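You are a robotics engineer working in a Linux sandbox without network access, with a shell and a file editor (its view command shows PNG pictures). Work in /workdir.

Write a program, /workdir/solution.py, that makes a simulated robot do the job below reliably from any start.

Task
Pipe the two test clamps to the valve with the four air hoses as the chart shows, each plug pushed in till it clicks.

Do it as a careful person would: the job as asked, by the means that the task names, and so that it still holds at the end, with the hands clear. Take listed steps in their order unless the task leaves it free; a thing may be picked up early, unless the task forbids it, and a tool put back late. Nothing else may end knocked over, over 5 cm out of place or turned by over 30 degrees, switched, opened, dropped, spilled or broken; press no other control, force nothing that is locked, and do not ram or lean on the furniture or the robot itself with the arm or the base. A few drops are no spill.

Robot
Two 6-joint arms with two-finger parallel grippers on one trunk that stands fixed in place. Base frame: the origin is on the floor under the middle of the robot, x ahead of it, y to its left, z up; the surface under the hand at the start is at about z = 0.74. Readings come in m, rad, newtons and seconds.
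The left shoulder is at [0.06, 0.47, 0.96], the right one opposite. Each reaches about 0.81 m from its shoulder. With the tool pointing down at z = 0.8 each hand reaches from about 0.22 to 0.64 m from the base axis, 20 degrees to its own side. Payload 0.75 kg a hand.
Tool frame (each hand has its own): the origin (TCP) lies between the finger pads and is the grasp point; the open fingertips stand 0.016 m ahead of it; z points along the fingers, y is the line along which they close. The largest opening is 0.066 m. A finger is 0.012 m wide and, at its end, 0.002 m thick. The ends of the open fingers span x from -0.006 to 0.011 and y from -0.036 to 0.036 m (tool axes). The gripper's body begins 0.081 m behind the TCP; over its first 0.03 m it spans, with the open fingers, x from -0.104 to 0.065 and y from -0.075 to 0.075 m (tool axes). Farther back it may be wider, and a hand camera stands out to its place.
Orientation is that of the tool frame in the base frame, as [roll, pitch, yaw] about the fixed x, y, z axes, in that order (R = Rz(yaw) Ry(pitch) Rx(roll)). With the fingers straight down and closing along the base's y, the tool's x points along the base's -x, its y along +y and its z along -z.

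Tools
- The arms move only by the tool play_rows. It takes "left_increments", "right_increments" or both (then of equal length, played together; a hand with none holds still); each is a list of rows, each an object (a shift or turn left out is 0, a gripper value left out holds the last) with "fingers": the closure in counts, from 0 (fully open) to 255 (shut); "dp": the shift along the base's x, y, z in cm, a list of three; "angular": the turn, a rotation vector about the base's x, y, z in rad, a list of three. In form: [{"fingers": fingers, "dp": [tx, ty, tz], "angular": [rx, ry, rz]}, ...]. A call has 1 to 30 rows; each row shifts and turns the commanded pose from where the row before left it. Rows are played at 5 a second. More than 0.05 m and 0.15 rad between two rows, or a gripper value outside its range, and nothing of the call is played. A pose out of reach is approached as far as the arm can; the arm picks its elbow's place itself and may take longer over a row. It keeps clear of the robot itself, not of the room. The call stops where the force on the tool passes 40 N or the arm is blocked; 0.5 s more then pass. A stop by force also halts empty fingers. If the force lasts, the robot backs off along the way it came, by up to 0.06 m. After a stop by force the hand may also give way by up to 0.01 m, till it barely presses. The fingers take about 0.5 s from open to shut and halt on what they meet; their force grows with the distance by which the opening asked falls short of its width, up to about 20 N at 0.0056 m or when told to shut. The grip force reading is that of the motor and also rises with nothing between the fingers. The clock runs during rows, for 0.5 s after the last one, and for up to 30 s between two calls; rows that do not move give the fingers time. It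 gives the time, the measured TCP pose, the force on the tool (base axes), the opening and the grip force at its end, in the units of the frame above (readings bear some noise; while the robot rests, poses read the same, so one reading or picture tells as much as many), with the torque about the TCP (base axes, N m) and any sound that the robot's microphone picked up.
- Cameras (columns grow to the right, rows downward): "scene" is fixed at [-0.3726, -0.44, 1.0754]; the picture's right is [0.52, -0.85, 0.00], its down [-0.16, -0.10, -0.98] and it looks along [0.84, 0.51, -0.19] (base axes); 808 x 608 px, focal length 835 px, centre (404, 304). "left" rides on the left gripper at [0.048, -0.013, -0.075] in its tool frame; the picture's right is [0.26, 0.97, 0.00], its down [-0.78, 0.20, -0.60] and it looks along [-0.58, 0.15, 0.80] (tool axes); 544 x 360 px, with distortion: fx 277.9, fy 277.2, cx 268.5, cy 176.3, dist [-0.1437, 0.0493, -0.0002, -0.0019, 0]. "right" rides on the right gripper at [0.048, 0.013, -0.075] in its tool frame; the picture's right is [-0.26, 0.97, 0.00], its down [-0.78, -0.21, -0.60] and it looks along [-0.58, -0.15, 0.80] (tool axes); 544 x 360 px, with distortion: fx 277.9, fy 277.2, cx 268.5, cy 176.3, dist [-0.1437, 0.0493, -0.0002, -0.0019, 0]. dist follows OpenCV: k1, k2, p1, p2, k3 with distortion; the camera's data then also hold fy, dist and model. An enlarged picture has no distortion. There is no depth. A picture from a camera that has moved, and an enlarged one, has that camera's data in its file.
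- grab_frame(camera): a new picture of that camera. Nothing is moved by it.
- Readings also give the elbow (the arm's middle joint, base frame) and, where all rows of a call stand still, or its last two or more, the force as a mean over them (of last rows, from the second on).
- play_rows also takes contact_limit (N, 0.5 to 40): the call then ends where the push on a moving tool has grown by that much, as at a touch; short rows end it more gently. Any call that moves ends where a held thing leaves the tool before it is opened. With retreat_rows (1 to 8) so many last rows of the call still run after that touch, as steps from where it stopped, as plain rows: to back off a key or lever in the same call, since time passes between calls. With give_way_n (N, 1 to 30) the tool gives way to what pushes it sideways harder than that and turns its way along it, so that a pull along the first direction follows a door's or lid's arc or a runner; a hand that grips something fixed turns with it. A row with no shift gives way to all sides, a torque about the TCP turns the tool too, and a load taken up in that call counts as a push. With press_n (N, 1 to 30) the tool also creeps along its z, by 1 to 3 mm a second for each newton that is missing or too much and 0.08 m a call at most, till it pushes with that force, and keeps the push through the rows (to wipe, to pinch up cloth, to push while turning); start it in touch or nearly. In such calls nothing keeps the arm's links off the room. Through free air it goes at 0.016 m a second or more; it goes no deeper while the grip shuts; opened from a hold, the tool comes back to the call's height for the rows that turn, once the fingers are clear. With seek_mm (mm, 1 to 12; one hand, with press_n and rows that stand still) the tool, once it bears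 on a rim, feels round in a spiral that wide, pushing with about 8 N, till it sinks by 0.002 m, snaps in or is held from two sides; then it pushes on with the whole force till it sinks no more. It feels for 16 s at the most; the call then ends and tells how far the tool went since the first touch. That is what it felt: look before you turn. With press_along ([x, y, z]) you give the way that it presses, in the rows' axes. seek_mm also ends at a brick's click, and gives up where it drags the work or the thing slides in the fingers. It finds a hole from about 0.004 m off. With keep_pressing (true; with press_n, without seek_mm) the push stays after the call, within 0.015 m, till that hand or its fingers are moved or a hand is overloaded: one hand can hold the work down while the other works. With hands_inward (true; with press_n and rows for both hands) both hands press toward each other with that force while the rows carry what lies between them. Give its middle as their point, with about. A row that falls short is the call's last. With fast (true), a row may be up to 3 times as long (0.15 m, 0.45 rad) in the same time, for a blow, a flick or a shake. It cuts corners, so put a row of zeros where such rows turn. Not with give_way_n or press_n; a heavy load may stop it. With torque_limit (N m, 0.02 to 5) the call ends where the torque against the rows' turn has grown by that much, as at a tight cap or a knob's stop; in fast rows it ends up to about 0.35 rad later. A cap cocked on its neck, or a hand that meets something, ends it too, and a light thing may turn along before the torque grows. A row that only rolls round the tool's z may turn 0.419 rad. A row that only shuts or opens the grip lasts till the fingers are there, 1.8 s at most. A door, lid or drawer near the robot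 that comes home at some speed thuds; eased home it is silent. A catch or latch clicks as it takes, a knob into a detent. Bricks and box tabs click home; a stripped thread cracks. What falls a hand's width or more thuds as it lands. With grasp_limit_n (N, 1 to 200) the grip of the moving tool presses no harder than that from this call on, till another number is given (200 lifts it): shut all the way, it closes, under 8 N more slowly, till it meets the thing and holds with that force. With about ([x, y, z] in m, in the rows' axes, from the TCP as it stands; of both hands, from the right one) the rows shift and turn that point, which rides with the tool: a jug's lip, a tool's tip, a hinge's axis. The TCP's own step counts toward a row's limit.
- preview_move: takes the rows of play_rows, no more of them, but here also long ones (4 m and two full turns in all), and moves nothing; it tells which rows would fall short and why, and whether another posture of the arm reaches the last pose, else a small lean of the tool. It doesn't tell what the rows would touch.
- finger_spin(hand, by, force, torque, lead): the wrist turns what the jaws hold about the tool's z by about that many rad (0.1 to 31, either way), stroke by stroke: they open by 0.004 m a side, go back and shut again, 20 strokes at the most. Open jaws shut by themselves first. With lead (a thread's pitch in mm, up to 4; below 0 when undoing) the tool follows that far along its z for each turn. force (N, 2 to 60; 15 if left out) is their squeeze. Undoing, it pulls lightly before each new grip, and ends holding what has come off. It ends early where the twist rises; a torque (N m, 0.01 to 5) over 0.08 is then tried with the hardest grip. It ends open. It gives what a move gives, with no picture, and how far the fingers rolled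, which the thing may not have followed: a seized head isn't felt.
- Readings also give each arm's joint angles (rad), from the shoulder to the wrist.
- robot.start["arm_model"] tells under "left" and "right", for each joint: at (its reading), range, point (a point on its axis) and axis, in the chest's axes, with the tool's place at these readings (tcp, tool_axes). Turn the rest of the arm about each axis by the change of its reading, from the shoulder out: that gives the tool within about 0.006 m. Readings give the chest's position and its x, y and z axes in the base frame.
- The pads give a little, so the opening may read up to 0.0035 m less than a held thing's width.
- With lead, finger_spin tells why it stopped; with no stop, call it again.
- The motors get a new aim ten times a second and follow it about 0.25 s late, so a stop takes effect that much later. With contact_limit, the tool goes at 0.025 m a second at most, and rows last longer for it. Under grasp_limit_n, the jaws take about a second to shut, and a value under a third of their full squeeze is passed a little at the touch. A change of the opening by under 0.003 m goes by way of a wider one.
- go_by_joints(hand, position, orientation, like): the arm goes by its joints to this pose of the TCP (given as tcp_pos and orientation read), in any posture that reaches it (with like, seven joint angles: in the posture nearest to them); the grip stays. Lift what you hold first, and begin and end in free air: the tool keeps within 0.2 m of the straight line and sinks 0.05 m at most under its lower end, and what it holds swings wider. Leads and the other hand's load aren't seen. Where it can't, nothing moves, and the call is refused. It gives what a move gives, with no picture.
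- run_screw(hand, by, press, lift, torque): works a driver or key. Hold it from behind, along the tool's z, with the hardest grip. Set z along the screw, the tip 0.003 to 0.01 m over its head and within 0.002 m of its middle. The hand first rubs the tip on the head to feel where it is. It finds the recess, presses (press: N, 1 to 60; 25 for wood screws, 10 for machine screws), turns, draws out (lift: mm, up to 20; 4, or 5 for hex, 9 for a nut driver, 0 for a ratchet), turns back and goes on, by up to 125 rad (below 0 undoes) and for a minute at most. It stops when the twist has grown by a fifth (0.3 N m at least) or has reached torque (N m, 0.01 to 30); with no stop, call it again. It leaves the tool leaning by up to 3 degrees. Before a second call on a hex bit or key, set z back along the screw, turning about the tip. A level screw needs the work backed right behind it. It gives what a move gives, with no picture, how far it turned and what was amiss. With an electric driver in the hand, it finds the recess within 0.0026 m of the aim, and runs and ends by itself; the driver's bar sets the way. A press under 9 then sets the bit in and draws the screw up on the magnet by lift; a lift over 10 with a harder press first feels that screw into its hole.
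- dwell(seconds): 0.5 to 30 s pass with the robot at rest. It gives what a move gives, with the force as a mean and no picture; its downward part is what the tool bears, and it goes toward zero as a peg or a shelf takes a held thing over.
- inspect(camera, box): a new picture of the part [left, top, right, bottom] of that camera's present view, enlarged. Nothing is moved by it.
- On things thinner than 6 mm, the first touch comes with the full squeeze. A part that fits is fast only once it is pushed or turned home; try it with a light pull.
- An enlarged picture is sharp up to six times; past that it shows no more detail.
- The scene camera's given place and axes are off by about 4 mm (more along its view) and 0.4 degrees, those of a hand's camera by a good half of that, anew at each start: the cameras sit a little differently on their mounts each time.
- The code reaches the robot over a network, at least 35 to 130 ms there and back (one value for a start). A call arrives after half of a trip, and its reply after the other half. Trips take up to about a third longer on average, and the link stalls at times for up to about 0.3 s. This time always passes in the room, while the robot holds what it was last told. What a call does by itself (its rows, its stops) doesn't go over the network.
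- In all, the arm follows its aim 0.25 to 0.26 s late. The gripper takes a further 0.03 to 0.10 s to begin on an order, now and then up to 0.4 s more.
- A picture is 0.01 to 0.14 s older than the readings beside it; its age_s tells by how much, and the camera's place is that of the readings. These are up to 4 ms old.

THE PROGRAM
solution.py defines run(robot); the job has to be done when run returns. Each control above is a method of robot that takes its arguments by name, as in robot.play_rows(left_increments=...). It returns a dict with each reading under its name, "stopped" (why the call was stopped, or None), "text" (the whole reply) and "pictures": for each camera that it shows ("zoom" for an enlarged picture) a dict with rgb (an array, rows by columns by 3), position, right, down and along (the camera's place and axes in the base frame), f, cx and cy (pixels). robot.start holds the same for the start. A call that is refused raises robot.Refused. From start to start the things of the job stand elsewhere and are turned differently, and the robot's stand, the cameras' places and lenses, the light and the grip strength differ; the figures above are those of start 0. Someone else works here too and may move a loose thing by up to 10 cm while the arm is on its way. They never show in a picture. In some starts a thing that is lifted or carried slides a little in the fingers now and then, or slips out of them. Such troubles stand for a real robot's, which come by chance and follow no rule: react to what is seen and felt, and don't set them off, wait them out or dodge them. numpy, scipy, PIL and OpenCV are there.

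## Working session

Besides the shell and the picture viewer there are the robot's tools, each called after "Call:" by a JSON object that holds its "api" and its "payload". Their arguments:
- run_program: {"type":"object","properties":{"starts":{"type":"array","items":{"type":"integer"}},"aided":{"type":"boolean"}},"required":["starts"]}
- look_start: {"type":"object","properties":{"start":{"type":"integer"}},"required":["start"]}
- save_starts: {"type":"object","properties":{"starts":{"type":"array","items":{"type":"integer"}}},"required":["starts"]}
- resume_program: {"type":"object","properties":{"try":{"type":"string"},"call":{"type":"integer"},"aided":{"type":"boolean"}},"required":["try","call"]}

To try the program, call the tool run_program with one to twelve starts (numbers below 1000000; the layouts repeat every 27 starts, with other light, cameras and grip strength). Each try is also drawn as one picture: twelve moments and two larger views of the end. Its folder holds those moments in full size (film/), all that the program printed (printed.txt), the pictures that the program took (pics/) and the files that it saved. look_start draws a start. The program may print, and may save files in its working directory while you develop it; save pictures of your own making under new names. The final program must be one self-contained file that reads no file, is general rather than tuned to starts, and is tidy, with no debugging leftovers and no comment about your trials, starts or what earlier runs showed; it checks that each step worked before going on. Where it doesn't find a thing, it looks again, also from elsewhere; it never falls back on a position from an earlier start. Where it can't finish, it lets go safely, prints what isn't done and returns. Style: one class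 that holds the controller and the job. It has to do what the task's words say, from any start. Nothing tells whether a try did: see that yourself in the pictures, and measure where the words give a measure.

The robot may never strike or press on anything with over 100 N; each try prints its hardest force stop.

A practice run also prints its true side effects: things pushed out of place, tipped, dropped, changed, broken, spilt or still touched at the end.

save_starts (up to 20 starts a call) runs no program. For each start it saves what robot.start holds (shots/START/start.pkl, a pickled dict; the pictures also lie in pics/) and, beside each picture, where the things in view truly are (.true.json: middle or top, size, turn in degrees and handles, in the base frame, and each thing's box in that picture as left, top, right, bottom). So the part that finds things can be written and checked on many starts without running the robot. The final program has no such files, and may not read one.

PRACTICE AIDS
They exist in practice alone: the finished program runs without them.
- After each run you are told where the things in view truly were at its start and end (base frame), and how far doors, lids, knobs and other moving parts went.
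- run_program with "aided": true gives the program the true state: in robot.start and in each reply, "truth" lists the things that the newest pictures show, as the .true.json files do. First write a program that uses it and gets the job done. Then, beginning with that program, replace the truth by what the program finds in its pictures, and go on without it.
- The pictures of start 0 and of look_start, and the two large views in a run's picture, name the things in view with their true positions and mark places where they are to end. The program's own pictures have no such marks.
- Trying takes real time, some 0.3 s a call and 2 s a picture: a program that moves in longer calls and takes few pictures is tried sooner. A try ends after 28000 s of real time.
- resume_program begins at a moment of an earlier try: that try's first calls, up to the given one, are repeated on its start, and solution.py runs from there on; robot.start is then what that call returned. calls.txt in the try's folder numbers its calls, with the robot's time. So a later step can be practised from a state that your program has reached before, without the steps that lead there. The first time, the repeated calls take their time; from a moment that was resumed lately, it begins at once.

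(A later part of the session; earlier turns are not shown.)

Call:
{"api": "run_program", "payload": {"starts": [1012,1013,1014,1015,1016,1017,1018,1019,1020,1021,1022,1023]}}

```text
start 1012: the program ran to its end; ended at 715 s after 546 calls; force stops 0; side effects: none; picture: runs/066_start1012/film.png
truly, at the start (base frame, m): blue air hose middle [0.399, 0.115, 0.743]; blue hose plug middle [0.43, 0.349, 0.747], turned -9.0 degrees; blue hose plug middle [0.416, -0.12, 0.747], turned -169.0 degrees; black air hose middle [0.338, 0.044, 0.743]; black hose plug middle [0.336, 0.282, 0.747], turned 2.0 degrees; black hose plug middle [0.351, -0.194, 0.747], turned -178.0 degrees; green air hose middle [0.275, 0.132, 0.743]; green hose plug middle [0.271, 0.37, 0.747], turned 2.0 degrees; green hose plug middle [0.29, -0.105, 0.747], turned -178.0 degrees; red air hose middle [0.264, -0.046, 0.743]; red hose plug middle [0.225, 0.189, 0.747], turned 11.0 degrees; red hose plug middle [0.312, -0.279, 0.747], turned -170.0 degrees
truly, at the end (base frame, m): blue air hose middle [0.3, 0.174, 0.763]; blue hose plug middle [0.421, 0.085, 0.78], turned -90.0 degrees; blue hose plug middle [0.421, 0.265, 0.78], turned -90.0 degrees; black air hose middle [0.3, 0.119, 0.759]; black hose plug middle [0.421, 0.035, 0.78], turned -90.0 degrees; black hose plug middle [0.421, 0.205, 0.78], turned -90.0 degrees; green air hose middle [0.306, -0.129, 0.765]; green hose plug middle [0.421, -0.245, 0.78], turned -90.0 degrees; green hose plug middle [0.421, -0.015, 0.78], turned -90.0 degrees; red air hose middle [0.298, -0.126, 0.76]; red hose plug middle [0.421, -0.185, 0.78], turned -89.0 degrees; red hose plug middle [0.421, -0.065, 0.78], turned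 -91.0 degrees
All eight plugs have clicked in.

start 1013: the program ran to its end; ended at 783 s after 598 calls; force stops 0; side effects: none; picture: runs/066_start1013/film.png
truly, at the start (base frame, m): blue air hose middle [0.416, 0.146, 0.743]; blue hose plug middle [0.43, 0.384, 0.747], turned -3.0 degrees; blue hose plug middle [0.412, -0.092, 0.747], turned 175.0 degrees; black air hose middle [0.366, 0.091, 0.745]; black hose plug middle [0.321, 0.324, 0.748], turned 20.0 degrees; black hose plug middle [0.378, -0.147, 0.747], turned 177.0 degrees; green air hose middle [0.332, 0.166, 0.743]; green hose plug middle [0.336, 0.404, 0.747], turned 0.0 degrees; green hose plug middle [0.34, -0.072, 0.747], turned -180.0 degrees; red air hose middle [0.289, 0.014, 0.743]; red hose plug middle [0.269, 0.251, 0.747], turned 6.0 degrees; red hose plug middle [0.32, -0.222, 0.747], turned -174.0 degrees
truly, at the end (base frame, m): blue air hose middle [0.351, 0.174, 0.76]; blue hose plug middle [0.47, 0.085, 0.779], turned -89.0 degrees; blue hose plug middle [0.471, 0.265, 0.78], turned -90.0 degrees; black air hose middle [0.349, 0.118, 0.762]; black hose plug middle [0.471, 0.035, 0.779], turned -90.0 degrees; black hose plug middle [0.471, 0.205, 0.779], turned -90.0 degrees; green air hose middle [0.357, -0.129, 0.759]; green hose plug middle [0.471, -0.245, 0.78], turned -90.0 degrees; green hose plug middle [0.471, -0.015, 0.78], turned -90.0 degrees; red air hose middle [0.347, -0.124, 0.761]; red hose plug middle [0.471, -0.065, 0.78], turned -89.0 degrees; red hose plug middle [0.471, -0.185, 0.78], turned -90.0 degrees
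All eight plugs have clicked in.

start 1014: the program ran to its end; ended at 744 s after 576 calls; force stops 0; side effects: none; picture: runs/066_start1014/film.png
truly, at the start (base frame, m): blue air hose middle [0.363, 0.103, 0.743]; blue hose plug middle [0.365, 0.34, 0.747], turned -6.0 degrees; blue hose plug middle [0.383, -0.133, 0.747], turned 179.0 degrees; black air hose middle [0.341, -0.007, 0.747]; black hose plug middle [0.417, 0.219, 0.747], turned 159.0 degrees; black hose plug middle [0.262, -0.232, 0.749], turned -17.0 degrees; green air hose middle [0.325, 0.211, 0.747]; green hose plug middle [0.309, 0.448, 0.747], turned 3.0 degrees; green hose plug middle [0.364, -0.023, 0.748], turned -174.0 degrees; red air hose middle [0.26, -0.007, 0.746]; red hose plug middle [0.221, 0.225, 0.747], turned 6.0 degrees; red hose plug middle [0.357, -0.221, 0.748], turned -148.0 degrees
truly, at the end (base frame, m): blue air hose middle [0.3, 0.224, 0.764]; blue hose plug middle [0.421, 0.135, 0.78], turned -90.0 degrees; blue hose plug middle [0.421, 0.315, 0.78], turned -90.0 degrees; black air hose middle [0.3, 0.172, 0.76]; black hose plug middle [0.421, 0.085, 0.779], turned -88.0 degrees; black hose plug middle [0.421, 0.255, 0.78], turned -91.0 degrees; green air hose middle [0.306, -0.078, 0.765]; green hose plug middle [0.421, -0.195, 0.78], turned -90.0 degrees; green hose plug middle [0.421, 0.035, 0.78], turned -90.0 degrees; red air hose middle [0.298, -0.075, 0.76]; red hose plug middle [0.421, -0.135, 0.78], turned -89.0 degrees; red hose plug middle [0.421, -0.015, 0.78], turned -91.0 degrees
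All eight plugs have clicked in.

start 1015: the program ran to its end; ended at 809 s after 650 calls; force stops 0; side effects: none; picture: runs/066_start1015/film.png
truly, at the start (base frame, m): blue air hose middle [0.385, 0.062, 0.743]; blue hose plug middle [0.371, 0.298, 0.747], turned 2.0 degrees; blue hose plug middle [0.417, -0.173, 0.747], turned -177.0 degrees; black air hose middle [0.354, -0.083, 0.743]; black hose plug middle [0.34, 0.154, 0.747], turned 5.0 degrees; black hose plug middle [0.385, -0.319, 0.747], turned -172.0 degrees; green air hose middle [0.315, 0.016, 0.743]; green hose plug middle [0.319, 0.254, 0.747], turned 1.0 degrees; green hose plug middle [0.323, -0.222, 0.747], turned -180.0 degrees; red air hose middle [0.375, -0.022, 0.745]; red hose plug middle [0.336, 0.212, 0.747], turned 15.0 degrees; red hose plug middle [0.393, -0.259, 0.747], turned 180.0 degrees
truly, at the end (base frame, m): blue air hose middle [0.351, 0.177, 0.76]; blue hose plug middle [0.471, 0.085, 0.78], turned -90.0 degrees; blue hose plug middle [0.471, 0.265, 0.78], turned -91.0 degrees; black air hose middle [0.35, 0.119, 0.761]; black hose plug middle [0.471, 0.035, 0.779], turned -89.0 degrees; black hose plug middle [0.471, 0.205, 0.78], turned -90.0 degrees; green air hose middle [0.356, -0.129, 0.765]; green hose plug middle [0.471, -0.245, 0.78], turned -90.0 degrees; green hose plug middle [0.471, -0.015, 0.78], turned -90.0 degrees; red air hose middle [0.349, -0.118, 0.759]; red hose plug middle [0.471, -0.185, 0.78], turned -89.0 degrees; red hose plug middle [0.471, -0.065, 0.78], turned -91.0 degrees
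All eight plugs have clicked in.

start 1016: the program ran to its end; ended at 990 s after 759 calls; force stops 0; side effects: none; picture: runs/066_start1016/film.png
truly, at the start (base frame, m): blue air hose middle [0.487, 0.109, 0.743]; blue hose plug middle [0.538, 0.341, 0.747], turned -12.0 degrees; blue hose plug middle [0.447, -0.126, 0.747], turned 169.0 degrees; black air hose middle [0.503, -0.138, 0.743]; black hose plug middle [0.517, 0.1, 0.747], turned -2.0 degrees; black hose plug middle [0.501, -0.376, 0.747], turned 178.0 degrees; green air hose middle [0.367, 0.114, 0.743]; green hose plug middle [0.384, 0.351, 0.747], turned -2.0 degrees; green hose plug middle [0.363, -0.124, 0.747], turned 177.0 degrees; red air hose middle [0.309, 0.008, 0.743]; red hose plug middle [0.31, 0.246, 0.747], turned 1.0 degrees; red hose plug middle [0.318, -0.23, 0.747], turned -179.0 degrees
truly, at the end (base frame, m): blue air hose middle [0.401, 0.175, 0.76]; blue hose plug middle [0.521, 0.085, 0.78], turned -90.0 degrees; blue hose plug middle [0.521, 0.265, 0.78], turned -91.0 degrees; black air hose middle [0.4, 0.12, 0.761]; black hose plug middle [0.521, 0.035, 0.78], turned -90.0 degrees; black hose plug middle [0.521, 0.205, 0.78], turned -90.0 degrees; green air hose middle [0.407, -0.13, 0.76]; green hose plug middle [0.521, -0.245, 0.78], turned -90.0 degrees; green hose plug middle [0.521, -0.015, 0.78], turned -89.0 degrees; red air hose middle [0.397, -0.124, 0.761]; red hose plug middle [0.521, -0.065, 0.78], turned -90.0 degrees; red hose plug middle [0.521, -0.185, 0.78], turned -90.0 degrees
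All eight plugs have clicked in.

start 1017: the program ran to its end; ended at 755 s after 617 calls; force stops 0; side effects: none; picture: runs/066_start1017/film.png
truly, at the start (base frame, m): blue air hose middle [0.418, 0.108, 0.743]; blue hose plug middle [0.415, 0.346, 0.747], turned 2.0 degrees; blue hose plug middle [0.432, -0.129, 0.747], turned -178.0 degrees; black air hose middle [0.457, -0.072, 0.743]; black hose plug middle [0.449, 0.166, 0.747], turned 6.0 degrees; black hose plug middle [0.47, -0.31, 0.747], turned -179.0 degrees; green air hose middle [0.338, 0.198, 0.748]; green hose plug middle [0.342, 0.435, 0.748], turned 168.0 degrees; green hose plug middle [0.38, -0.033, 0.748], turned 41.0 degrees; red air hose middle [0.354, -0.01, 0.746]; red hose plug middle [0.289, 0.218, 0.748], turned 22.0 degrees; red hose plug middle [0.395, -0.244, 0.748], turned -179.0 degrees
truly, at the end (base frame, m): blue air hose middle [0.35, 0.225, 0.763]; blue hose plug middle [0.471, 0.135, 0.78], turned -90.0 degrees; blue hose plug middle [0.471, 0.315, 0.78], turned -90.0 degrees; black air hose middle [0.35, 0.17, 0.759]; black hose plug middle [0.471, 0.085, 0.779], turned -90.0 degrees; black hose plug middle [0.471, 0.255, 0.78], turned -90.0 degrees; green air hose middle [0.356, -0.082, 0.765]; green hose plug middle [0.471, -0.195, 0.78], turned -89.0 degrees; green hose plug middle [0.471, 0.035, 0.78], turned -89.0 degrees; red air hose middle [0.348, -0.077, 0.761]; red hose plug middle [0.471, -0.135, 0.78], turned -88.0 degrees; red hose plug middle [0.471, -0.015, 0.78], turned -91.0 degrees
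All eight plugs have clicked in.

start 1018: the program ran to its end; ended at 722 s after 593 calls; force stops 0; side effects: none; picture: runs/066_start1018/film.png
truly, at the start (base frame, m): blue air hose middle [0.483, 0.002, 0.743]; blue hose plug middle [0.505, 0.239, 0.747], turned -4.0 degrees; blue hose plug middle [0.472, -0.235, 0.747], turned 176.0 degrees; black air hose middle [0.435, -0.13, 0.744]; black hose plug middle [0.486, 0.1, 0.754], turned -17.0 degrees; black hose plug middle [0.428, -0.366, 0.747], turned -179.0 degrees; green air hose middle [0.402, -0.022, 0.743]; green hose plug middle [0.426, 0.214, 0.747], turned -8.0 degrees; green hose plug middle [0.394, -0.26, 0.747], turned 176.0 degrees; red air hose middle [0.331, 0.049, 0.743]; red hose plug middle [0.312, 0.287, 0.747], turned 6.0 degrees; red hose plug middle [0.36, -0.187, 0.747], turned -174.0 degrees
truly, at the end (base frame, m): blue air hose middle [0.401, 0.175, 0.76]; blue hose plug middle [0.521, 0.085, 0.78], turned -90.0 degrees; blue hose plug middle [0.521, 0.265, 0.78], turned -90.0 degrees; black air hose middle [0.4, 0.12, 0.761]; black hose plug middle [0.521, 0.035, 0.779], turned -89.0 degrees; black hose plug middle [0.521, 0.205, 0.779], turned -91.0 degrees; green air hose middle [0.406, -0.13, 0.765]; green hose plug middle [0.521, -0.245, 0.78], turned -89.0 degrees; green hose plug middle [0.521, -0.015, 0.78], turned -89.0 degrees; red air hose middle [0.398, -0.124, 0.76]; red hose plug middle [0.521, -0.185, 0.78], turned -90.0 degrees; red hose plug middle [0.521, -0.065, 0.78], turned -90.0 degrees
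All eight plugs have clicked in.

start 1019: the program ran to its end; ended at 726 s after 596 calls; force stops 0; side effects: none; picture: runs/066_start1019/film.png
truly, at the start (base frame, m): blue air hose middle [0.468, 0.04, 0.743]; blue hose plug middle [0.474, 0.278, 0.747], turned 0.0 degrees; blue hose plug middle [0.473, -0.198, 0.747], turned 180.0 degrees; black air hose middle [0.51, -0.128, 0.743]; black hose plug middle [0.508, 0.11, 0.747], turned 2.0 degrees; black hose plug middle [0.525, -0.366, 0.747], turned -178.0 degrees; green air hose middle [0.383, 0.128, 0.743]; green hose plug middle [0.424, 0.363, 0.747], turned -8.0 degrees; green hose plug middle [0.354, -0.108, 0.747], turned 172.0 degrees; red air hose middle [0.376, -0.121, 0.743]; red hose plug middle [0.393, 0.116, 0.747], turned -3.0 degrees; red hose plug middle [0.369, -0.359, 0.747], turned 177.0 degrees
truly, at the end (base frame, m): blue air hose middle [0.4, 0.174, 0.763]; blue hose plug middle [0.521, 0.085, 0.78], turned -90.0 degrees; blue hose plug middle [0.521, 0.265, 0.78], turned -90.0 degrees; black air hose middle [0.4, 0.121, 0.76]; black hose plug middle [0.521, 0.035, 0.78], turned -89.0 degrees; black hose plug middle [0.521, 0.205, 0.78], turned -91.0 degrees; green air hose middle [0.407, -0.13, 0.764]; green hose plug middle [0.521, -0.245, 0.78], turned 91.0 degrees; green hose plug middle [0.521, -0.015, 0.78], turned 90.0 degrees; red air hose middle [0.397, -0.121, 0.765]; red hose plug middle [0.521, -0.185, 0.78], turned -90.0 degrees; red hose plug middle [0.521, -0.065, 0.78], turned -90.0 degrees
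All eight plugs have clicked in.

start 1020: the program ran to its end; ended at 685 s after 523 calls; force stops 0; side effects: none; picture: runs/066_start1020/film.png
truly, at the start (base frame, m): blue air hose middle [0.352, 0.058, 0.745]; blue hose plug middle [0.328, 0.294, 0.748], turned 6.0 degrees; blue hose plug middle [0.415, -0.17, 0.748], turned -157.0 degrees; black air hose middle [0.352, 0.201, 0.748]; black hose plug middle [0.456, 0.415, 0.748], turned 150.0 degrees; green air hose middle [0.377, 0.063, 0.748]; green hose plug middle [0.41, 0.298, 0.748], turned -11.0 degrees; green hose plug middle [0.373, -0.175, 0.748], turned -179.0 degrees; red air hose middle [0.351, -0.127, 0.743]; red hose plug middle [0.42, 0.101, 0.747], turned -15.0 degrees; red hose plug middle [0.312, -0.36, 0.747], turned 175.0 degrees
truly, at the end (base frame, m): blue air hose middle [0.3, 0.173, 0.762]; blue hose plug middle [0.421, 0.085, 0.78], turned -90.0 degrees; blue hose plug middle [0.421, 0.265, 0.78], turned -90.0 degrees; black air hose middle [0.3, 0.119, 0.765]; black hose plug middle [0.421, 0.035, 0.78], turned 91.0 degrees; black hose plug middle [0.421, 0.205, 0.78], turned 89.0 degrees; green air hose middle [0.306, -0.13, 0.76]; green hose plug middle [0.421, -0.245, 0.78], turned -89.0 degrees; green hose plug middle [0.421, -0.015, 0.78], turned -90.0 degrees; red air hose middle [0.298, -0.123, 0.761]; red hose plug middle [0.421, -0.185, 0.78], turned -90.0 degrees; red hose plug middle [0.421, -0.065, 0.78], turned -90.0 degrees
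All eight plugs have clicked in.

start 1021: the program ran to its end; ended at 772 s after 607 calls; force stops 0; side effects: none; picture: runs/066_start1021/film.png
truly, at the start (base frame, m): blue air hose middle [0.385, 0.158, 0.743]; blue hose plug middle [0.415, 0.394, 0.747], turned -6.0 degrees; blue hose plug middle [0.365, -0.079, 0.747], turned 174.0 degrees; black air hose middle [0.301, -0.026, 0.743]; black hose plug middle [0.305, 0.212, 0.747], turned 1.0 degrees; black hose plug middle [0.309, -0.264, 0.747], turned -180.0 degrees; green air hose middle [0.231, 0.088, 0.743]; green hose plug middle [0.227, 0.325, 0.747], turned -2.0 degrees; green hose plug middle [0.253, -0.149, 0.747], turned 179.0 degrees; red air hose middle [0.208, -0.065, 0.745]; red hose plug middle [0.261, 0.163, 0.748], turned -21.0 degrees; red hose plug middle [0.231, -0.296, 0.747], turned -164.0 degrees
truly, at the end (base frame, m): blue air hose middle [0.301, 0.221, 0.761]; blue hose plug middle [0.421, 0.315, 0.78], turned -89.0 degrees; blue hose plug middle [0.421, 0.135, 0.78], turned -90.0 degrees; black air hose middle [0.3, 0.17, 0.759]; black hose plug middle [0.421, 0.085, 0.78], turned -89.0 degrees; black hose plug middle [0.421, 0.255, 0.78], turned -91.0 degrees; green air hose middle [0.305, -0.08, 0.767]; green hose plug middle [0.421, -0.195, 0.78], turned -91.0 degrees; green hose plug middle [0.421, 0.035, 0.78], turned -90.0 degrees; red air hose middle [0.298, -0.073, 0.76]; red hose plug middle [0.421, -0.135, 0.78], turned -90.0 degrees; red hose plug middle [0.421, -0.014, 0.78], turned -92.0 degrees
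All eight plugs have clicked in.

start 1022: the program ran to its end; ended at 807 s after 586 calls; force stops 0; side effects: none; picture: runs/066_start1022/film.png
truly, at the start (base frame, m): blue air hose middle [0.393, 0.071, 0.743]; blue hose plug middle [0.387, 0.309, 0.747], turned 3.0 degrees; blue hose plug middle [0.41, -0.167, 0.747], turned -177.0 degrees; black air hose middle [0.351, -0.06, 0.743]; black hose plug middle [0.368, 0.178, 0.747], turned -3.0 degrees; black hose plug middle [0.346, -0.298, 0.747], turned 177.0 degrees; green air hose middle [0.305, 0.093, 0.743]; green hose plug middle [0.29, 0.33, 0.747], turned 5.0 degrees; green hose plug middle [0.332, -0.144, 0.747], turned -175.0 degrees; red air hose middle [0.265, 0.024, 0.743]; red hose plug middle [0.256, 0.262, 0.747], turned 3.0 degrees; red hose plug middle [0.283, -0.214, 0.747], turned -177.0 degrees
truly, at the end (base frame, m): blue air hose middle [0.351, 0.175, 0.76]; blue hose plug middle [0.471, 0.085, 0.78], turned -90.0 degrees; blue hose plug middle [0.471, 0.265, 0.78], turned -90.0 degrees; black air hose middle [0.349, 0.119, 0.762]; black hose plug middle [0.471, 0.035, 0.78], turned -90.0 degrees; black hose plug middle [0.471, 0.205, 0.779], turned -90.0 degrees; green air hose middle [0.356, -0.131, 0.767]; green hose plug middle [0.471, -0.015, 0.78], turned -90.0 degrees; green hose plug middle [0.471, -0.245, 0.78], turned -91.0 degrees; red air hose middle [0.348, -0.125, 0.76]; red hose plug middle [0.471, -0.185, 0.78], turned -89.0 degrees; red hose plug middle [0.471, -0.065, 0.78], turned -90.0 degrees
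All eight plugs have clicked in.

start 1023: the program ran to its end; ended at 705 s after 568 calls; force stops 0; side effects: none; picture: runs/066_start1023/film.png
truly, at the start (base frame, m): blue air hose middle [0.497, 0.027, 0.743]; blue hose plug middle [0.482, 0.264, 0.747], turned 5.0 degrees; blue hose plug middle [0.522, -0.21, 0.747], turned -175.0 degrees; black air hose middle [0.4, -0.009, 0.743]; black hose plug middle [0.399, 0.228, 0.747], turned -5.0 degrees; black hose plug middle [0.435, -0.244, 0.747], turned -172.0 degrees; green air hose middle [0.457, 0.085, 0.743]; green hose plug middle [0.444, 0.322, 0.747], turned 5.0 degrees; green hose plug middle [0.497, -0.149, 0.747], turned -168.0 degrees; red air hose middle [0.347, 0.02, 0.743]; red hose plug middle [0.354, 0.258, 0.747], turned 0.0 degrees; red hose plug middle [0.352, -0.218, 0.747], turned 180.0 degrees
truly, at the end (base frame, m): blue air hose middle [0.401, 0.225, 0.76]; blue hose plug middle [0.521, 0.135, 0.78], turned -89.0 degrees; blue hose plug middle [0.521, 0.315, 0.78], turned -91.0 degrees; black air hose middle [0.4, 0.168, 0.762]; black hose plug middle [0.521, 0.085, 0.78], turned -90.0 degrees; black hose plug middle [0.521, 0.255, 0.78], turned -90.0 degrees; green air hose middle [0.407, -0.08, 0.759]; green hose plug middle [0.521, -0.195, 0.78], turned -90.0 degrees; green hose plug middle [0.521, 0.035, 0.78], turned -89.0 degrees; red air hose middle [0.397, -0.074, 0.761]; red hose plug middle [0.521, -0.135, 0.78], turned -89.0 degrees; red hose plug middle [0.52, -0.015, 0.78], turned -90.0 degrees
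All eight plugs have clicked in.
```

```bash
cd /workdir; ls runs/066_start1016/film | tr '\n' ' '; ls runs/066_start1016 | tr '\n' ' '; ls runs/066_start1016/pics | tail -6
```

```text
00_0s.png 01_42s.png 02_80s.png 03_120s.png 04_179s.png 05_253s.png 06_312s.png 07_437s.png 08_603s.png 09_748s.png 10_883s.png 11_990s.png calls.txt film film.png pics printed.txt solution.py 812_zoom.json
812_zoom.png
813_zoom.json
813_zoom.png
814_zoom.json
814_zoom.png
```

View /workdir/runs/066_start1016/film.png

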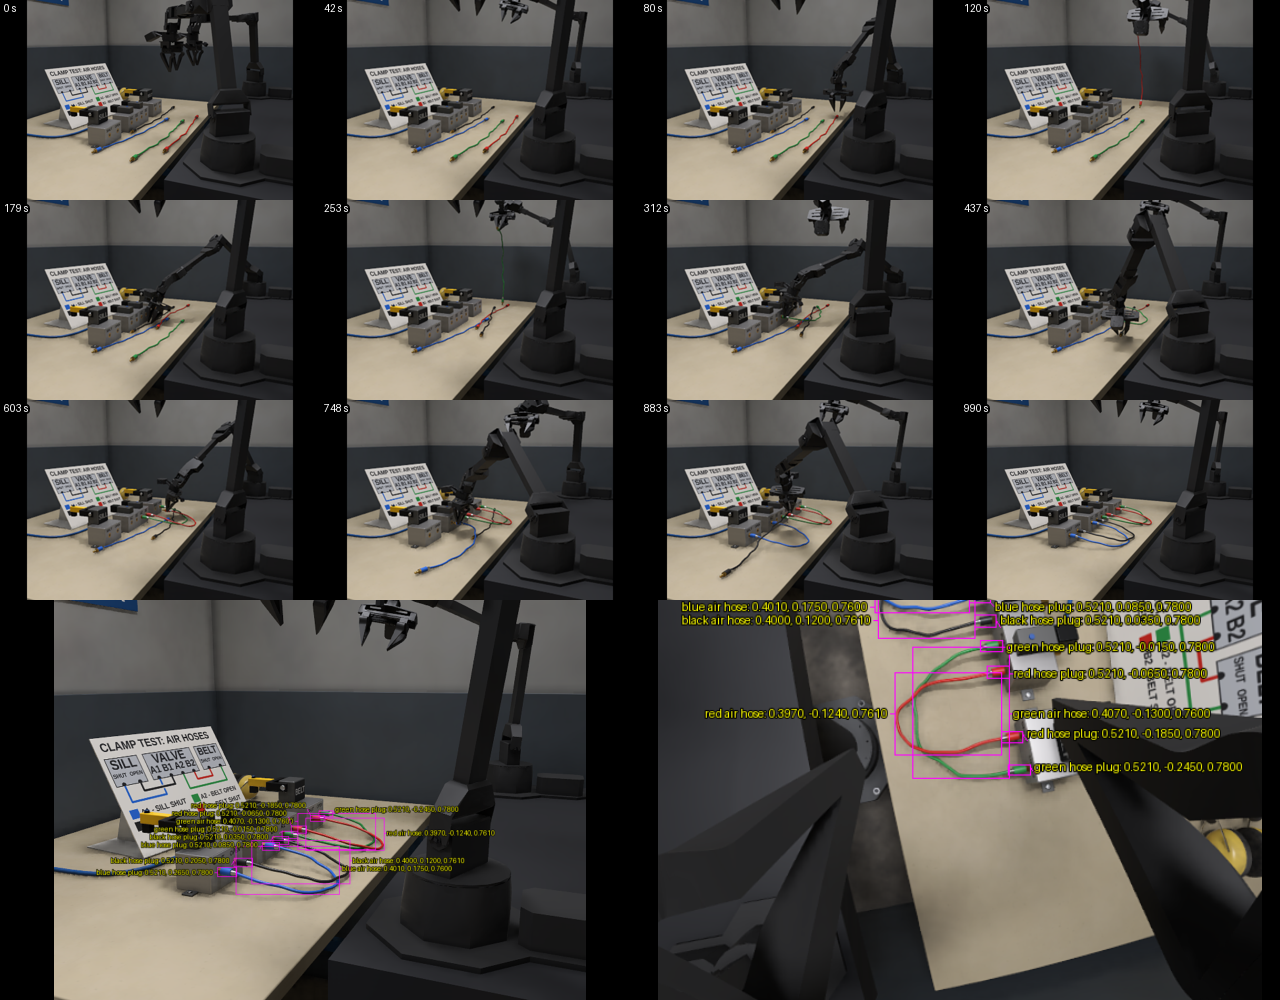

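Call:
{"api": "run_program", "payload": {"starts": [1024,1025,1026,1027,1028,1029,1030,1031,1032,1033,1034,1035]}}

```text
start 1024: the program ran to its end; ended at 829 s after 653 calls; force stops 0; side effects: none; picture: runs/067_start1024/film.png
truly, at the start (base frame, m): blue air hose middle [0.33, 0.041, 0.752]; blue hose plug middle [0.246, 0.26, 0.747], turned -153.0 degrees; blue hose plug middle [0.361, -0.193, 0.748], turned 3.0 degrees; black air hose middle [0.299, -0.137, 0.743]; black hose plug middle [0.327, 0.1, 0.747], turned -5.0 degrees; black hose plug middle [0.283, -0.374, 0.747], turned 175.0 degrees; green air hose middle [0.378, 0.076, 0.743]; green hose plug middle [0.347, 0.312, 0.747], turned 8.0 degrees; green hose plug middle [0.421, -0.159, 0.747], turned -172.0 degrees; red air hose middle [0.205, -0.014, 0.743]; red hose plug middle [0.206, 0.224, 0.747], turned 1.0 degrees; red hose plug middle [0.214, -0.252, 0.747], turned -179.0 degrees
truly, at the end (base frame, m): blue air hose middle [0.301, 0.125, 0.766]; blue hose plug middle [0.421, 0.035, 0.78], turned 90.0 degrees; blue hose plug middle [0.421, 0.215, 0.78], turned 90.0 degrees; black air hose middle [0.3, 0.069, 0.76]; black hose plug middle [0.421, -0.015, 0.78], turned -90.0 degrees; black hose plug middle [0.421, 0.155, 0.78], turned -90.0 degrees; green air hose middle [0.306, -0.18, 0.76]; green hose plug middle [0.421, -0.295, 0.78], turned -90.0 degrees; green hose plug middle [0.421, -0.065, 0.78], turned -90.0 degrees; red air hose middle [0.297, -0.173, 0.76]; red hose plug middle [0.42, -0.115, 0.78], turned -90.0 degrees; red hose plug middle [0.421, -0.235, 0.779], turned -89.0 degrees
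All eight plugs have clicked in.

start 1025: the program ran to its end; ended at 1013 s after 740 calls; force stops 0; side effects: none; picture: runs/067_start1025/film.png
truly, at the start (base frame, m): blue air hose middle [0.417, 0.08, 0.749]; blue hose plug middle [0.454, 0.315, 0.747], turned -7.0 degrees; blue hose plug middle [0.362, -0.148, 0.749], turned 151.0 degrees; black air hose middle [0.428, -0.096, 0.747]; black hose plug middle [0.316, 0.108, 0.748], turned 46.0 degrees; black hose plug middle [0.466, -0.326, 0.747], turned 175.0 degrees; green air hose middle [0.408, -0.005, 0.748]; green hose plug middle [0.404, 0.232, 0.747], turned -176.0 degrees; green hose plug middle [0.419, -0.242, 0.747], turned 11.0 degrees; red air hose middle [0.29, -0.03, 0.743]; red hose plug middle [0.294, 0.208, 0.747], turned 1.0 degrees; red hose plug middle [0.298, -0.268, 0.747], turned -180.0 degrees
truly, at the end (base frame, m): blue air hose middle [0.351, 0.125, 0.76]; blue hose plug middle [0.471, 0.035, 0.78], turned -90.0 degrees; blue hose plug middle [0.471, 0.215, 0.78], turned -91.0 degrees; black air hose middle [0.349, 0.071, 0.762]; black hose plug middle [0.47, -0.015, 0.779], turned -89.0 degrees; black hose plug middle [0.471, 0.155, 0.78], turned -90.0 degrees; green air hose middle [0.356, -0.178, 0.773]; green hose plug middle [0.471, -0.295, 0.78], turned 90.0 degrees; green hose plug middle [0.471, -0.065, 0.78], turned 90.0 degrees; red air hose middle [0.348, -0.164, 0.762]; red hose plug middle [0.471, -0.115, 0.78], turned -91.0 degrees; red hose plug middle [0.471, -0.235, 0.78], turned -89.0 degrees
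All eight plugs have clicked in.

start 1026: the program ran to its end; ended at 652 s after 534 calls; force stops 0; side effects: none; picture: runs/067_start1026/film.png
truly, at the start (base frame, m): blue air hose middle [0.446, 0.097, 0.746]; blue hose plug middle [0.424, 0.334, 0.747], turned 7.0 degrees; blue hose plug middle [0.475, -0.14, 0.747], turned -176.0 degrees; black air hose middle [0.389, -0.012, 0.743]; black hose plug middle [0.372, 0.224, 0.747], turned -2.0 degrees; black hose plug middle [0.449, -0.241, 0.747], turned -166.0 degrees; green air hose middle [0.428, 0.107, 0.745]; green hose plug middle [0.441, 0.345, 0.747], turned 5.0 degrees; green hose plug middle [0.393, -0.129, 0.748], turned 166.0 degrees; red air hose middle [0.3, -0.13, 0.743]; red hose plug middle [0.329, -0.366, 0.747], turned -174.0 degrees
truly, at the end (base frame, m): blue air hose middle [0.35, 0.174, 0.762]; blue hose plug middle [0.471, 0.085, 0.78], turned -90.0 degrees; blue hose plug middle [0.471, 0.265, 0.78], turned -90.0 degrees; black air hose middle [0.35, 0.12, 0.759]; black hose plug middle [0.471, 0.035, 0.78], turned -90.0 degrees; black hose plug middle [0.471, 0.205, 0.78], turned -90.0 degrees; green air hose middle [0.356, -0.129, 0.766]; green hose plug middle [0.471, -0.245, 0.78], turned -90.0 degrees; green hose plug middle [0.471, -0.015, 0.78], turned -90.0 degrees; red air hose middle [0.348, -0.123, 0.76]; red hose plug middle [0.471, -0.185, 0.78], turned -89.0 degrees; red hose plug middle [0.471, -0.065, 0.78], turned -91.0 degrees
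All eight plugs have clicked in.

start 1027: the program ran to its end; ended at 757 s after 614 calls; force stops 0; side effects: none; picture: runs/067_start1027/film.png
truly, at the start (base frame, m): blue air hose middle [0.463, 0.145, 0.743]; blue hose plug middle [0.454, 0.383, 0.747], turned 4.0 degrees; blue hose plug middle [0.483, -0.092, 0.747], turned -177.0 degrees; black air hose middle [0.42, -0.08, 0.743]; black hose plug middle [0.425, 0.158, 0.747], turned 0.0 degrees; black hose plug middle [0.426, -0.318, 0.747], turned -180.0 degrees; green air hose middle [0.375, 0.213, 0.743]; green hose plug middle [0.374, 0.451, 0.747], turned 2.0 degrees; green hose plug middle [0.388, -0.025, 0.747], turned -178.0 degrees; red air hose middle [0.364, 0.012, 0.743]; red hose plug middle [0.351, 0.25, 0.747], turned 5.0 degrees; red hose plug middle [0.388, -0.225, 0.747], turned -176.0 degrees
truly, at the end (base frame, m): blue air hose middle [0.4, 0.224, 0.763]; blue hose plug middle [0.521, 0.135, 0.78], turned -90.0 degrees; blue hose plug middle [0.521, 0.315, 0.78], turned -90.0 degrees; black air hose middle [0.4, 0.17, 0.76]; black hose plug middle [0.521, 0.085, 0.78], turned -90.0 degrees; black hose plug middle [0.521, 0.255, 0.78], turned -90.0 degrees; green air hose middle [0.404, -0.082, 0.769]; green hose plug middle [0.521, -0.195, 0.78], turned 90.0 degrees; green hose plug middle [0.52, 0.034, 0.78], turned 92.0 degrees; red air hose middle [0.397, -0.075, 0.76]; red hose plug middle [0.52, -0.136, 0.78], turned -88.0 degrees; red hose plug middle [0.521, -0.015, 0.78], turned -91.0 degrees
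All eight plugs have clicked in.

start 1028: the program ran to its end; ended at 779 s after 614 calls; force stops 0; side effects: none; picture: runs/067_start1028/film.png
truly, at the start (base frame, m): blue air hose middle [0.46, -0.048, 0.743]; blue hose plug middle [0.462, 0.19, 0.747], turned 1.0 degrees; blue hose plug middle [0.468, -0.286, 0.747], turned -179.0 degrees; black air hose middle [0.403, -0.021, 0.743]; black hose plug middle [0.416, 0.217, 0.747], turned -2.0 degrees; black hose plug middle [0.403, -0.259, 0.747], turned 178.0 degrees; green air hose middle [0.365, 0.105, 0.743]; green hose plug middle [0.382, 0.342, 0.747], turned -3.0 degrees; green hose plug middle [0.359, -0.133, 0.747], turned 177.0 degrees; red air hose middle [0.322, -0.042, 0.743]; red hose plug middle [0.331, 0.196, 0.747], turned -1.0 degrees; red hose plug middle [0.324, -0.28, 0.747], turned 179.0 degrees
truly, at the end (base frame, m): blue air hose middle [0.401, 0.175, 0.76]; blue hose plug middle [0.521, 0.085, 0.78], turned -90.0 degrees; blue hose plug middle [0.521, 0.265, 0.78], turned -91.0 degrees; black air hose middle [0.4, 0.12, 0.762]; black hose plug middle [0.521, 0.035, 0.779], turned -90.0 degrees; black hose plug middle [0.521, 0.205, 0.78], turned -90.0 degrees; green air hose middle [0.404, -0.131, 0.768]; green hose plug middle [0.521, -0.245, 0.78], turned -88.0 degrees; green hose plug middle [0.521, -0.015, 0.78], turned -90.0 degrees; red air hose middle [0.398, -0.128, 0.759]; red hose plug middle [0.52, -0.186, 0.78], turned -88.0 degrees; red hose plug middle [0.521, -0.065, 0.78], turned -91.0 degrees
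All eight plugs have clicked in.

start 1029: the program ran to its end; ended at 760 s after 589 calls; force stops 0; side effects: none; picture: runs/067_start1029/film.png
truly, at the start (base frame, m): blue air hose middle [0.451, 0.098, 0.743]; blue hose plug middle [0.452, 0.336, 0.747], turned 1.0 degrees; blue hose plug middle [0.46, -0.14, 0.747], turned -179.0 degrees; black air hose middle [0.434, -0.096, 0.743]; black hose plug middle [0.421, 0.142, 0.747], turned 4.0 degrees; black hose plug middle [0.458, -0.332, 0.747], turned -176.0 degrees; green air hose middle [0.492, 0.039, 0.743]; green hose plug middle [0.504, 0.276, 0.747], turned -2.0 degrees; green hose plug middle [0.491, -0.2, 0.747], turned 178.0 degrees; red air hose middle [0.317, -0.069, 0.743]; red hose plug middle [0.31, 0.169, 0.747], turned 3.0 degrees; red hose plug middle [0.334, -0.306, 0.747], turned -177.0 degrees
truly, at the end (base frame, m): blue air hose middle [0.4, 0.174, 0.763]; blue hose plug middle [0.521, 0.085, 0.78], turned -90.0 degrees; blue hose plug middle [0.521, 0.265, 0.78], turned -90.0 degrees; black air hose middle [0.4, 0.12, 0.759]; black hose plug middle [0.521, 0.035, 0.78], turned -90.0 degrees; black hose plug middle [0.521, 0.205, 0.78], turned -91.0 degrees; green air hose middle [0.407, -0.128, 0.769]; green hose plug middle [0.521, -0.245, 0.78], turned 89.0 degrees; green hose plug middle [0.521, -0.015, 0.78], turned 91.0 degrees; red air hose middle [0.398, -0.122, 0.759]; red hose plug middle [0.521, -0.185, 0.78], turned -89.0 degrees; red hose plug middle [0.521, -0.064, 0.78], turned -91.0 degrees
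All eight plugs have clicked in.

start 1030: the program ran to its end; ended at 742 s after 600 calls; force stops 0; side effects: none; picture: runs/067_start1030/film.png
truly, at the start (base frame, m): blue air hose middle [0.416, -0.016, 0.743]; blue hose plug middle [0.412, 0.222, 0.747], turned 2.0 degrees; blue hose plug middle [0.43, -0.253, 0.747], turned -178.0 degrees; black air hose middle [0.452, -0.088, 0.743]; black hose plug middle [0.457, 0.15, 0.747], turned 0.0 degrees; black hose plug middle [0.459, -0.326, 0.747], turned -180.0 degrees; green air hose middle [0.364, 0.027, 0.743]; green hose plug middle [0.347, 0.264, 0.747], turned 6.0 degrees; green hose plug middle [0.393, -0.21, 0.747], turned -175.0 degrees; red air hose middle [0.327, -0.022, 0.743]; red hose plug middle [0.31, 0.215, 0.747], turned 5.0 degrees; red hose plug middle [0.355, -0.258, 0.747], turned -175.0 degrees
truly, at the end (base frame, m): blue air hose middle [0.35, 0.176, 0.762]; blue hose plug middle [0.471, 0.085, 0.78], turned -90.0 degrees; blue hose plug middle [0.471, 0.265, 0.78], turned -90.0 degrees; black air hose middle [0.35, 0.116, 0.759]; black hose plug middle [0.471, 0.035, 0.779], turned -90.0 degrees; black hose plug middle [0.471, 0.205, 0.78], turned -90.0 degrees; green air hose middle [0.357, -0.13, 0.759]; green hose plug middle [0.471, -0.245, 0.78], turned -90.0 degrees; green hose plug middle [0.471, -0.015, 0.78], turned -89.0 degrees; red air hose middle [0.348, -0.123, 0.761]; red hose plug middle [0.471, -0.185, 0.78], turned -89.0 degrees; red hose plug middle [0.471, -0.065, 0.78], turned -91.0 degrees
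All eight plugs have clicked in.

start 1031: the program ran to its end; ended at 808 s after 628 calls; force stops 0; side effects: none; picture: runs/067_start1031/film.png
truly, at the start (base frame, m): blue air hose middle [0.345, 0.034, 0.746]; blue hose plug middle [0.261, 0.256, 0.747], turned 31.0 degrees; blue hose plug middle [0.389, -0.199, 0.747], turned -179.0 degrees; black air hose middle [0.307, 0.026, 0.746]; black hose plug middle [0.371, 0.253, 0.747], turned -4.0 degrees; black hose plug middle [0.193, -0.182, 0.748], turned 140.0 degrees; green air hose middle [0.302, -0.056, 0.745]; green hose plug middle [0.23, 0.17, 0.747], turned 26.0 degrees; green hose plug middle [0.363, -0.287, 0.747], turned -169.0 degrees; red air hose middle [0.276, -0.033, 0.743]; red hose plug middle [0.328, 0.199, 0.747], turned -13.0 degrees; red hose plug middle [0.243, -0.269, 0.747], turned 171.0 degrees; hose chart middle [0.761, -0.139, 0.873], turned -88.0 degrees
truly, at the end (base frame, m): blue air hose middle [0.301, 0.127, 0.76]; blue hose plug middle [0.421, 0.035, 0.779], turned -90.0 degrees; blue hose plug middle [0.421, 0.215, 0.78], turned -91.0 degrees; black air hose middle [0.3, 0.077, 0.764]; black hose plug middle [0.421, 0.155, 0.78], turned 90.0 degrees; black hose plug middle [0.421, -0.015, 0.78], turned 89.0 degrees; green air hose middle [0.306, -0.18, 0.766]; green hose plug middle [0.421, -0.295, 0.78], turned -90.0 degrees; green hose plug middle [0.421, -0.065, 0.78], turned -89.0 degrees; red air hose middle [0.298, -0.174, 0.76]; red hose plug middle [0.421, -0.235, 0.78], turned -89.0 degrees; red hose plug middle [0.421, -0.115, 0.78], turned -90.0 degrees
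All eight plugs have clicked in.

start 1032: the program ran to its end; ended at 706 s after 585 calls; force stops 0; side effects: none; picture: runs/067_start1032/film.png
truly, at the start (base frame, m): blue air hose middle [0.482, 0.057, 0.743]; blue hose plug middle [0.476, 0.295, 0.747], turned 0.0 degrees; blue hose plug middle [0.485, -0.18, 0.747], turned 170.0 degrees; black air hose middle [0.437, -0.036, 0.746]; black hose plug middle [0.516, 0.187, 0.748], turned 151.0 degrees; black hose plug middle [0.398, -0.27, 0.748], turned -1.0 degrees; green air hose middle [0.361, 0.162, 0.743]; green hose plug middle [0.354, 0.4, 0.747], turned 3.0 degrees; green hose plug middle [0.381, -0.075, 0.747], turned -177.0 degrees; red air hose middle [0.313, 0.026, 0.743]; red hose plug middle [0.323, 0.264, 0.747], turned -1.0 degrees; red hose plug middle [0.313, -0.212, 0.747], turned 179.0 degrees
truly, at the end (base frame, m): blue air hose middle [0.401, 0.225, 0.76]; blue hose plug middle [0.521, 0.135, 0.78], turned -90.0 degrees; blue hose plug middle [0.521, 0.315, 0.78], turned -90.0 degrees; black air hose middle [0.399, 0.169, 0.762]; black hose plug middle [0.521, 0.085, 0.779], turned -90.0 degrees; black hose plug middle [0.521, 0.255, 0.78], turned -90.0 degrees; green air hose middle [0.406, -0.081, 0.765]; green hose plug middle [0.521, -0.195, 0.78], turned -90.0 degrees; green hose plug middle [0.52, 0.035, 0.78], turned -89.0 degrees; red air hose middle [0.398, -0.075, 0.759]; red hose plug middle [0.521, -0.135, 0.78], turned -89.0 degrees; red hose plug middle [0.521, -0.015, 0.78], turned -91.0 degrees
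All eight plugs have clicked in.

start 1033: the program ran to its end; ended at 730 s after 575 calls; force stops 0; side effects: none; picture: runs/067_start1033/film.png
truly, at the start (base frame, m): blue air hose middle [0.5, 0.005, 0.745]; blue hose plug middle [0.462, 0.24, 0.747], turned 14.0 degrees; blue hose plug middle [0.525, -0.232, 0.747], turned -180.0 degrees; black air hose middle [0.468, -0.044, 0.743]; black hose plug middle [0.533, 0.183, 0.747], turned -16.0 degrees; black hose plug middle [0.44, -0.279, 0.747], turned 176.0 degrees; green air hose middle [0.449, 0.12, 0.745]; green hose plug middle [0.45, 0.356, 0.747], turned 0.0 degrees; green hose plug middle [0.499, -0.109, 0.748], turned -160.0 degrees; red air hose middle [0.345, -0.097, 0.743]; red hose plug middle [0.391, 0.137, 0.747], turned -10.0 degrees; red hose plug middle [0.31, -0.332, 0.747], turned 170.0 degrees
truly, at the end (base frame, m): blue air hose middle [0.401, 0.225, 0.76]; blue hose plug middle [0.521, 0.135, 0.78], turned -90.0 degrees; blue hose plug middle [0.521, 0.315, 0.78], turned -92.0 degrees; black air hose middle [0.399, 0.169, 0.762]; black hose plug middle [0.521, 0.085, 0.78], turned -90.0 degrees; black hose plug middle [0.521, 0.255, 0.78], turned -90.0 degrees; green air hose middle [0.405, -0.08, 0.766]; green hose plug middle [0.521, -0.195, 0.78], turned -90.0 degrees; green hose plug middle [0.52, 0.035, 0.78], turned -89.0 degrees; red air hose middle [0.398, -0.076, 0.76]; red hose plug middle [0.52, -0.136, 0.78], turned -89.0 degrees; red hose plug middle [0.521, -0.015, 0.78], turned -91.0 degrees
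All eight plugs have clicked in.

start 1034: the program ran to its end; ended at 645 s after 516 calls; force stops 0; side effects: none; picture: runs/067_start1034/film.png
truly, at the start (base frame, m): blue air hose middle [0.408, 0.084, 0.743]; blue hose plug middle [0.4, 0.32, 0.747], turned 0.0 degrees; blue hose plug middle [0.455, -0.148, 0.747], turned -167.0 degrees; black air hose middle [0.398, -0.149, 0.743]; black hose plug middle [0.372, 0.086, 0.747], turned 4.0 degrees; black hose plug middle [0.447, -0.382, 0.747], turned -172.0 degrees; green air hose middle [0.354, -0.058, 0.743]; green hose plug middle [0.345, 0.179, 0.747], turned 4.0 degrees; green hose plug middle [0.374, -0.296, 0.747], turned -177.0 degrees; red air hose middle [0.292, -0.113, 0.743]; red hose plug middle [0.265, 0.124, 0.747], turned 8.0 degrees; red hose plug middle [0.329, -0.348, 0.747], turned -172.0 degrees
truly, at the end (base frame, m): blue air hose middle [0.35, 0.174, 0.762]; blue hose plug middle [0.471, 0.085, 0.78], turned -90.0 degrees; blue hose plug middle [0.471, 0.265, 0.78], turned -90.0 degrees; black air hose middle [0.35, 0.12, 0.76]; black hose plug middle [0.471, 0.035, 0.78], turned -90.0 degrees; black hose plug middle [0.471, 0.205, 0.78], turned -90.0 degrees; green air hose middle [0.355, -0.13, 0.766]; green hose plug middle [0.471, -0.245, 0.78], turned -90.0 degrees; green hose plug middle [0.47, -0.015, 0.78], turned -89.0 degrees; red air hose middle [0.348, -0.124, 0.76]; red hose plug middle [0.471, -0.185, 0.78], turned -89.0 degrees; red hose plug middle [0.471, -0.065, 0.78], turned -91.0 degrees
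All eight plugs have clicked in.

start 1035: the program ran to its end; ended at 768 s after 624 calls; force stops 0; side effects: none; picture: runs/067_start1035/film.png
truly, at the start (base frame, m): blue air hose middle [0.48, 0.019, 0.746]; blue hose plug middle [0.486, 0.257, 0.747], turned 1.0 degrees; blue hose plug middle [0.483, -0.219, 0.747], turned 178.0 degrees; black air hose middle [0.37, 0.085, 0.743]; black hose plug middle [0.335, 0.32, 0.747], turned 10.0 degrees; black hose plug middle [0.417, -0.149, 0.747], turned -170.0 degrees; green air hose middle [0.458, 0.093, 0.743]; green hose plug middle [0.431, 0.329, 0.747], turned 5.0 degrees; green hose plug middle [0.516, -0.137, 0.747], turned -164.0 degrees; red air hose middle [0.348, 0.012, 0.743]; red hose plug middle [0.329, 0.249, 0.747], turned 6.0 degrees; red hose plug middle [0.377, -0.225, 0.747], turned -174.0 degrees
truly, at the end (base frame, m): blue air hose middle [0.4, 0.226, 0.761]; blue hose plug middle [0.521, 0.135, 0.78], turned -89.0 degrees; blue hose plug middle [0.52, 0.315, 0.78], turned -91.0 degrees; black air hose middle [0.4, 0.17, 0.763]; black hose plug middle [0.521, 0.085, 0.78], turned -90.0 degrees; black hose plug middle [0.521, 0.255, 0.78], turned -90.0 degrees; green air hose middle [0.406, -0.078, 0.765]; green hose plug middle [0.521, -0.195, 0.78], turned -90.0 degrees; green hose plug middle [0.521, 0.034, 0.78], turned -89.0 degrees; red air hose middle [0.398, -0.074, 0.76]; red hose plug middle [0.521, -0.135, 0.78], turned -89.0 degrees; red hose plug middle [0.521, -0.015, 0.78], turned -91.0 degrees
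All eight plugs have clicked in.
```

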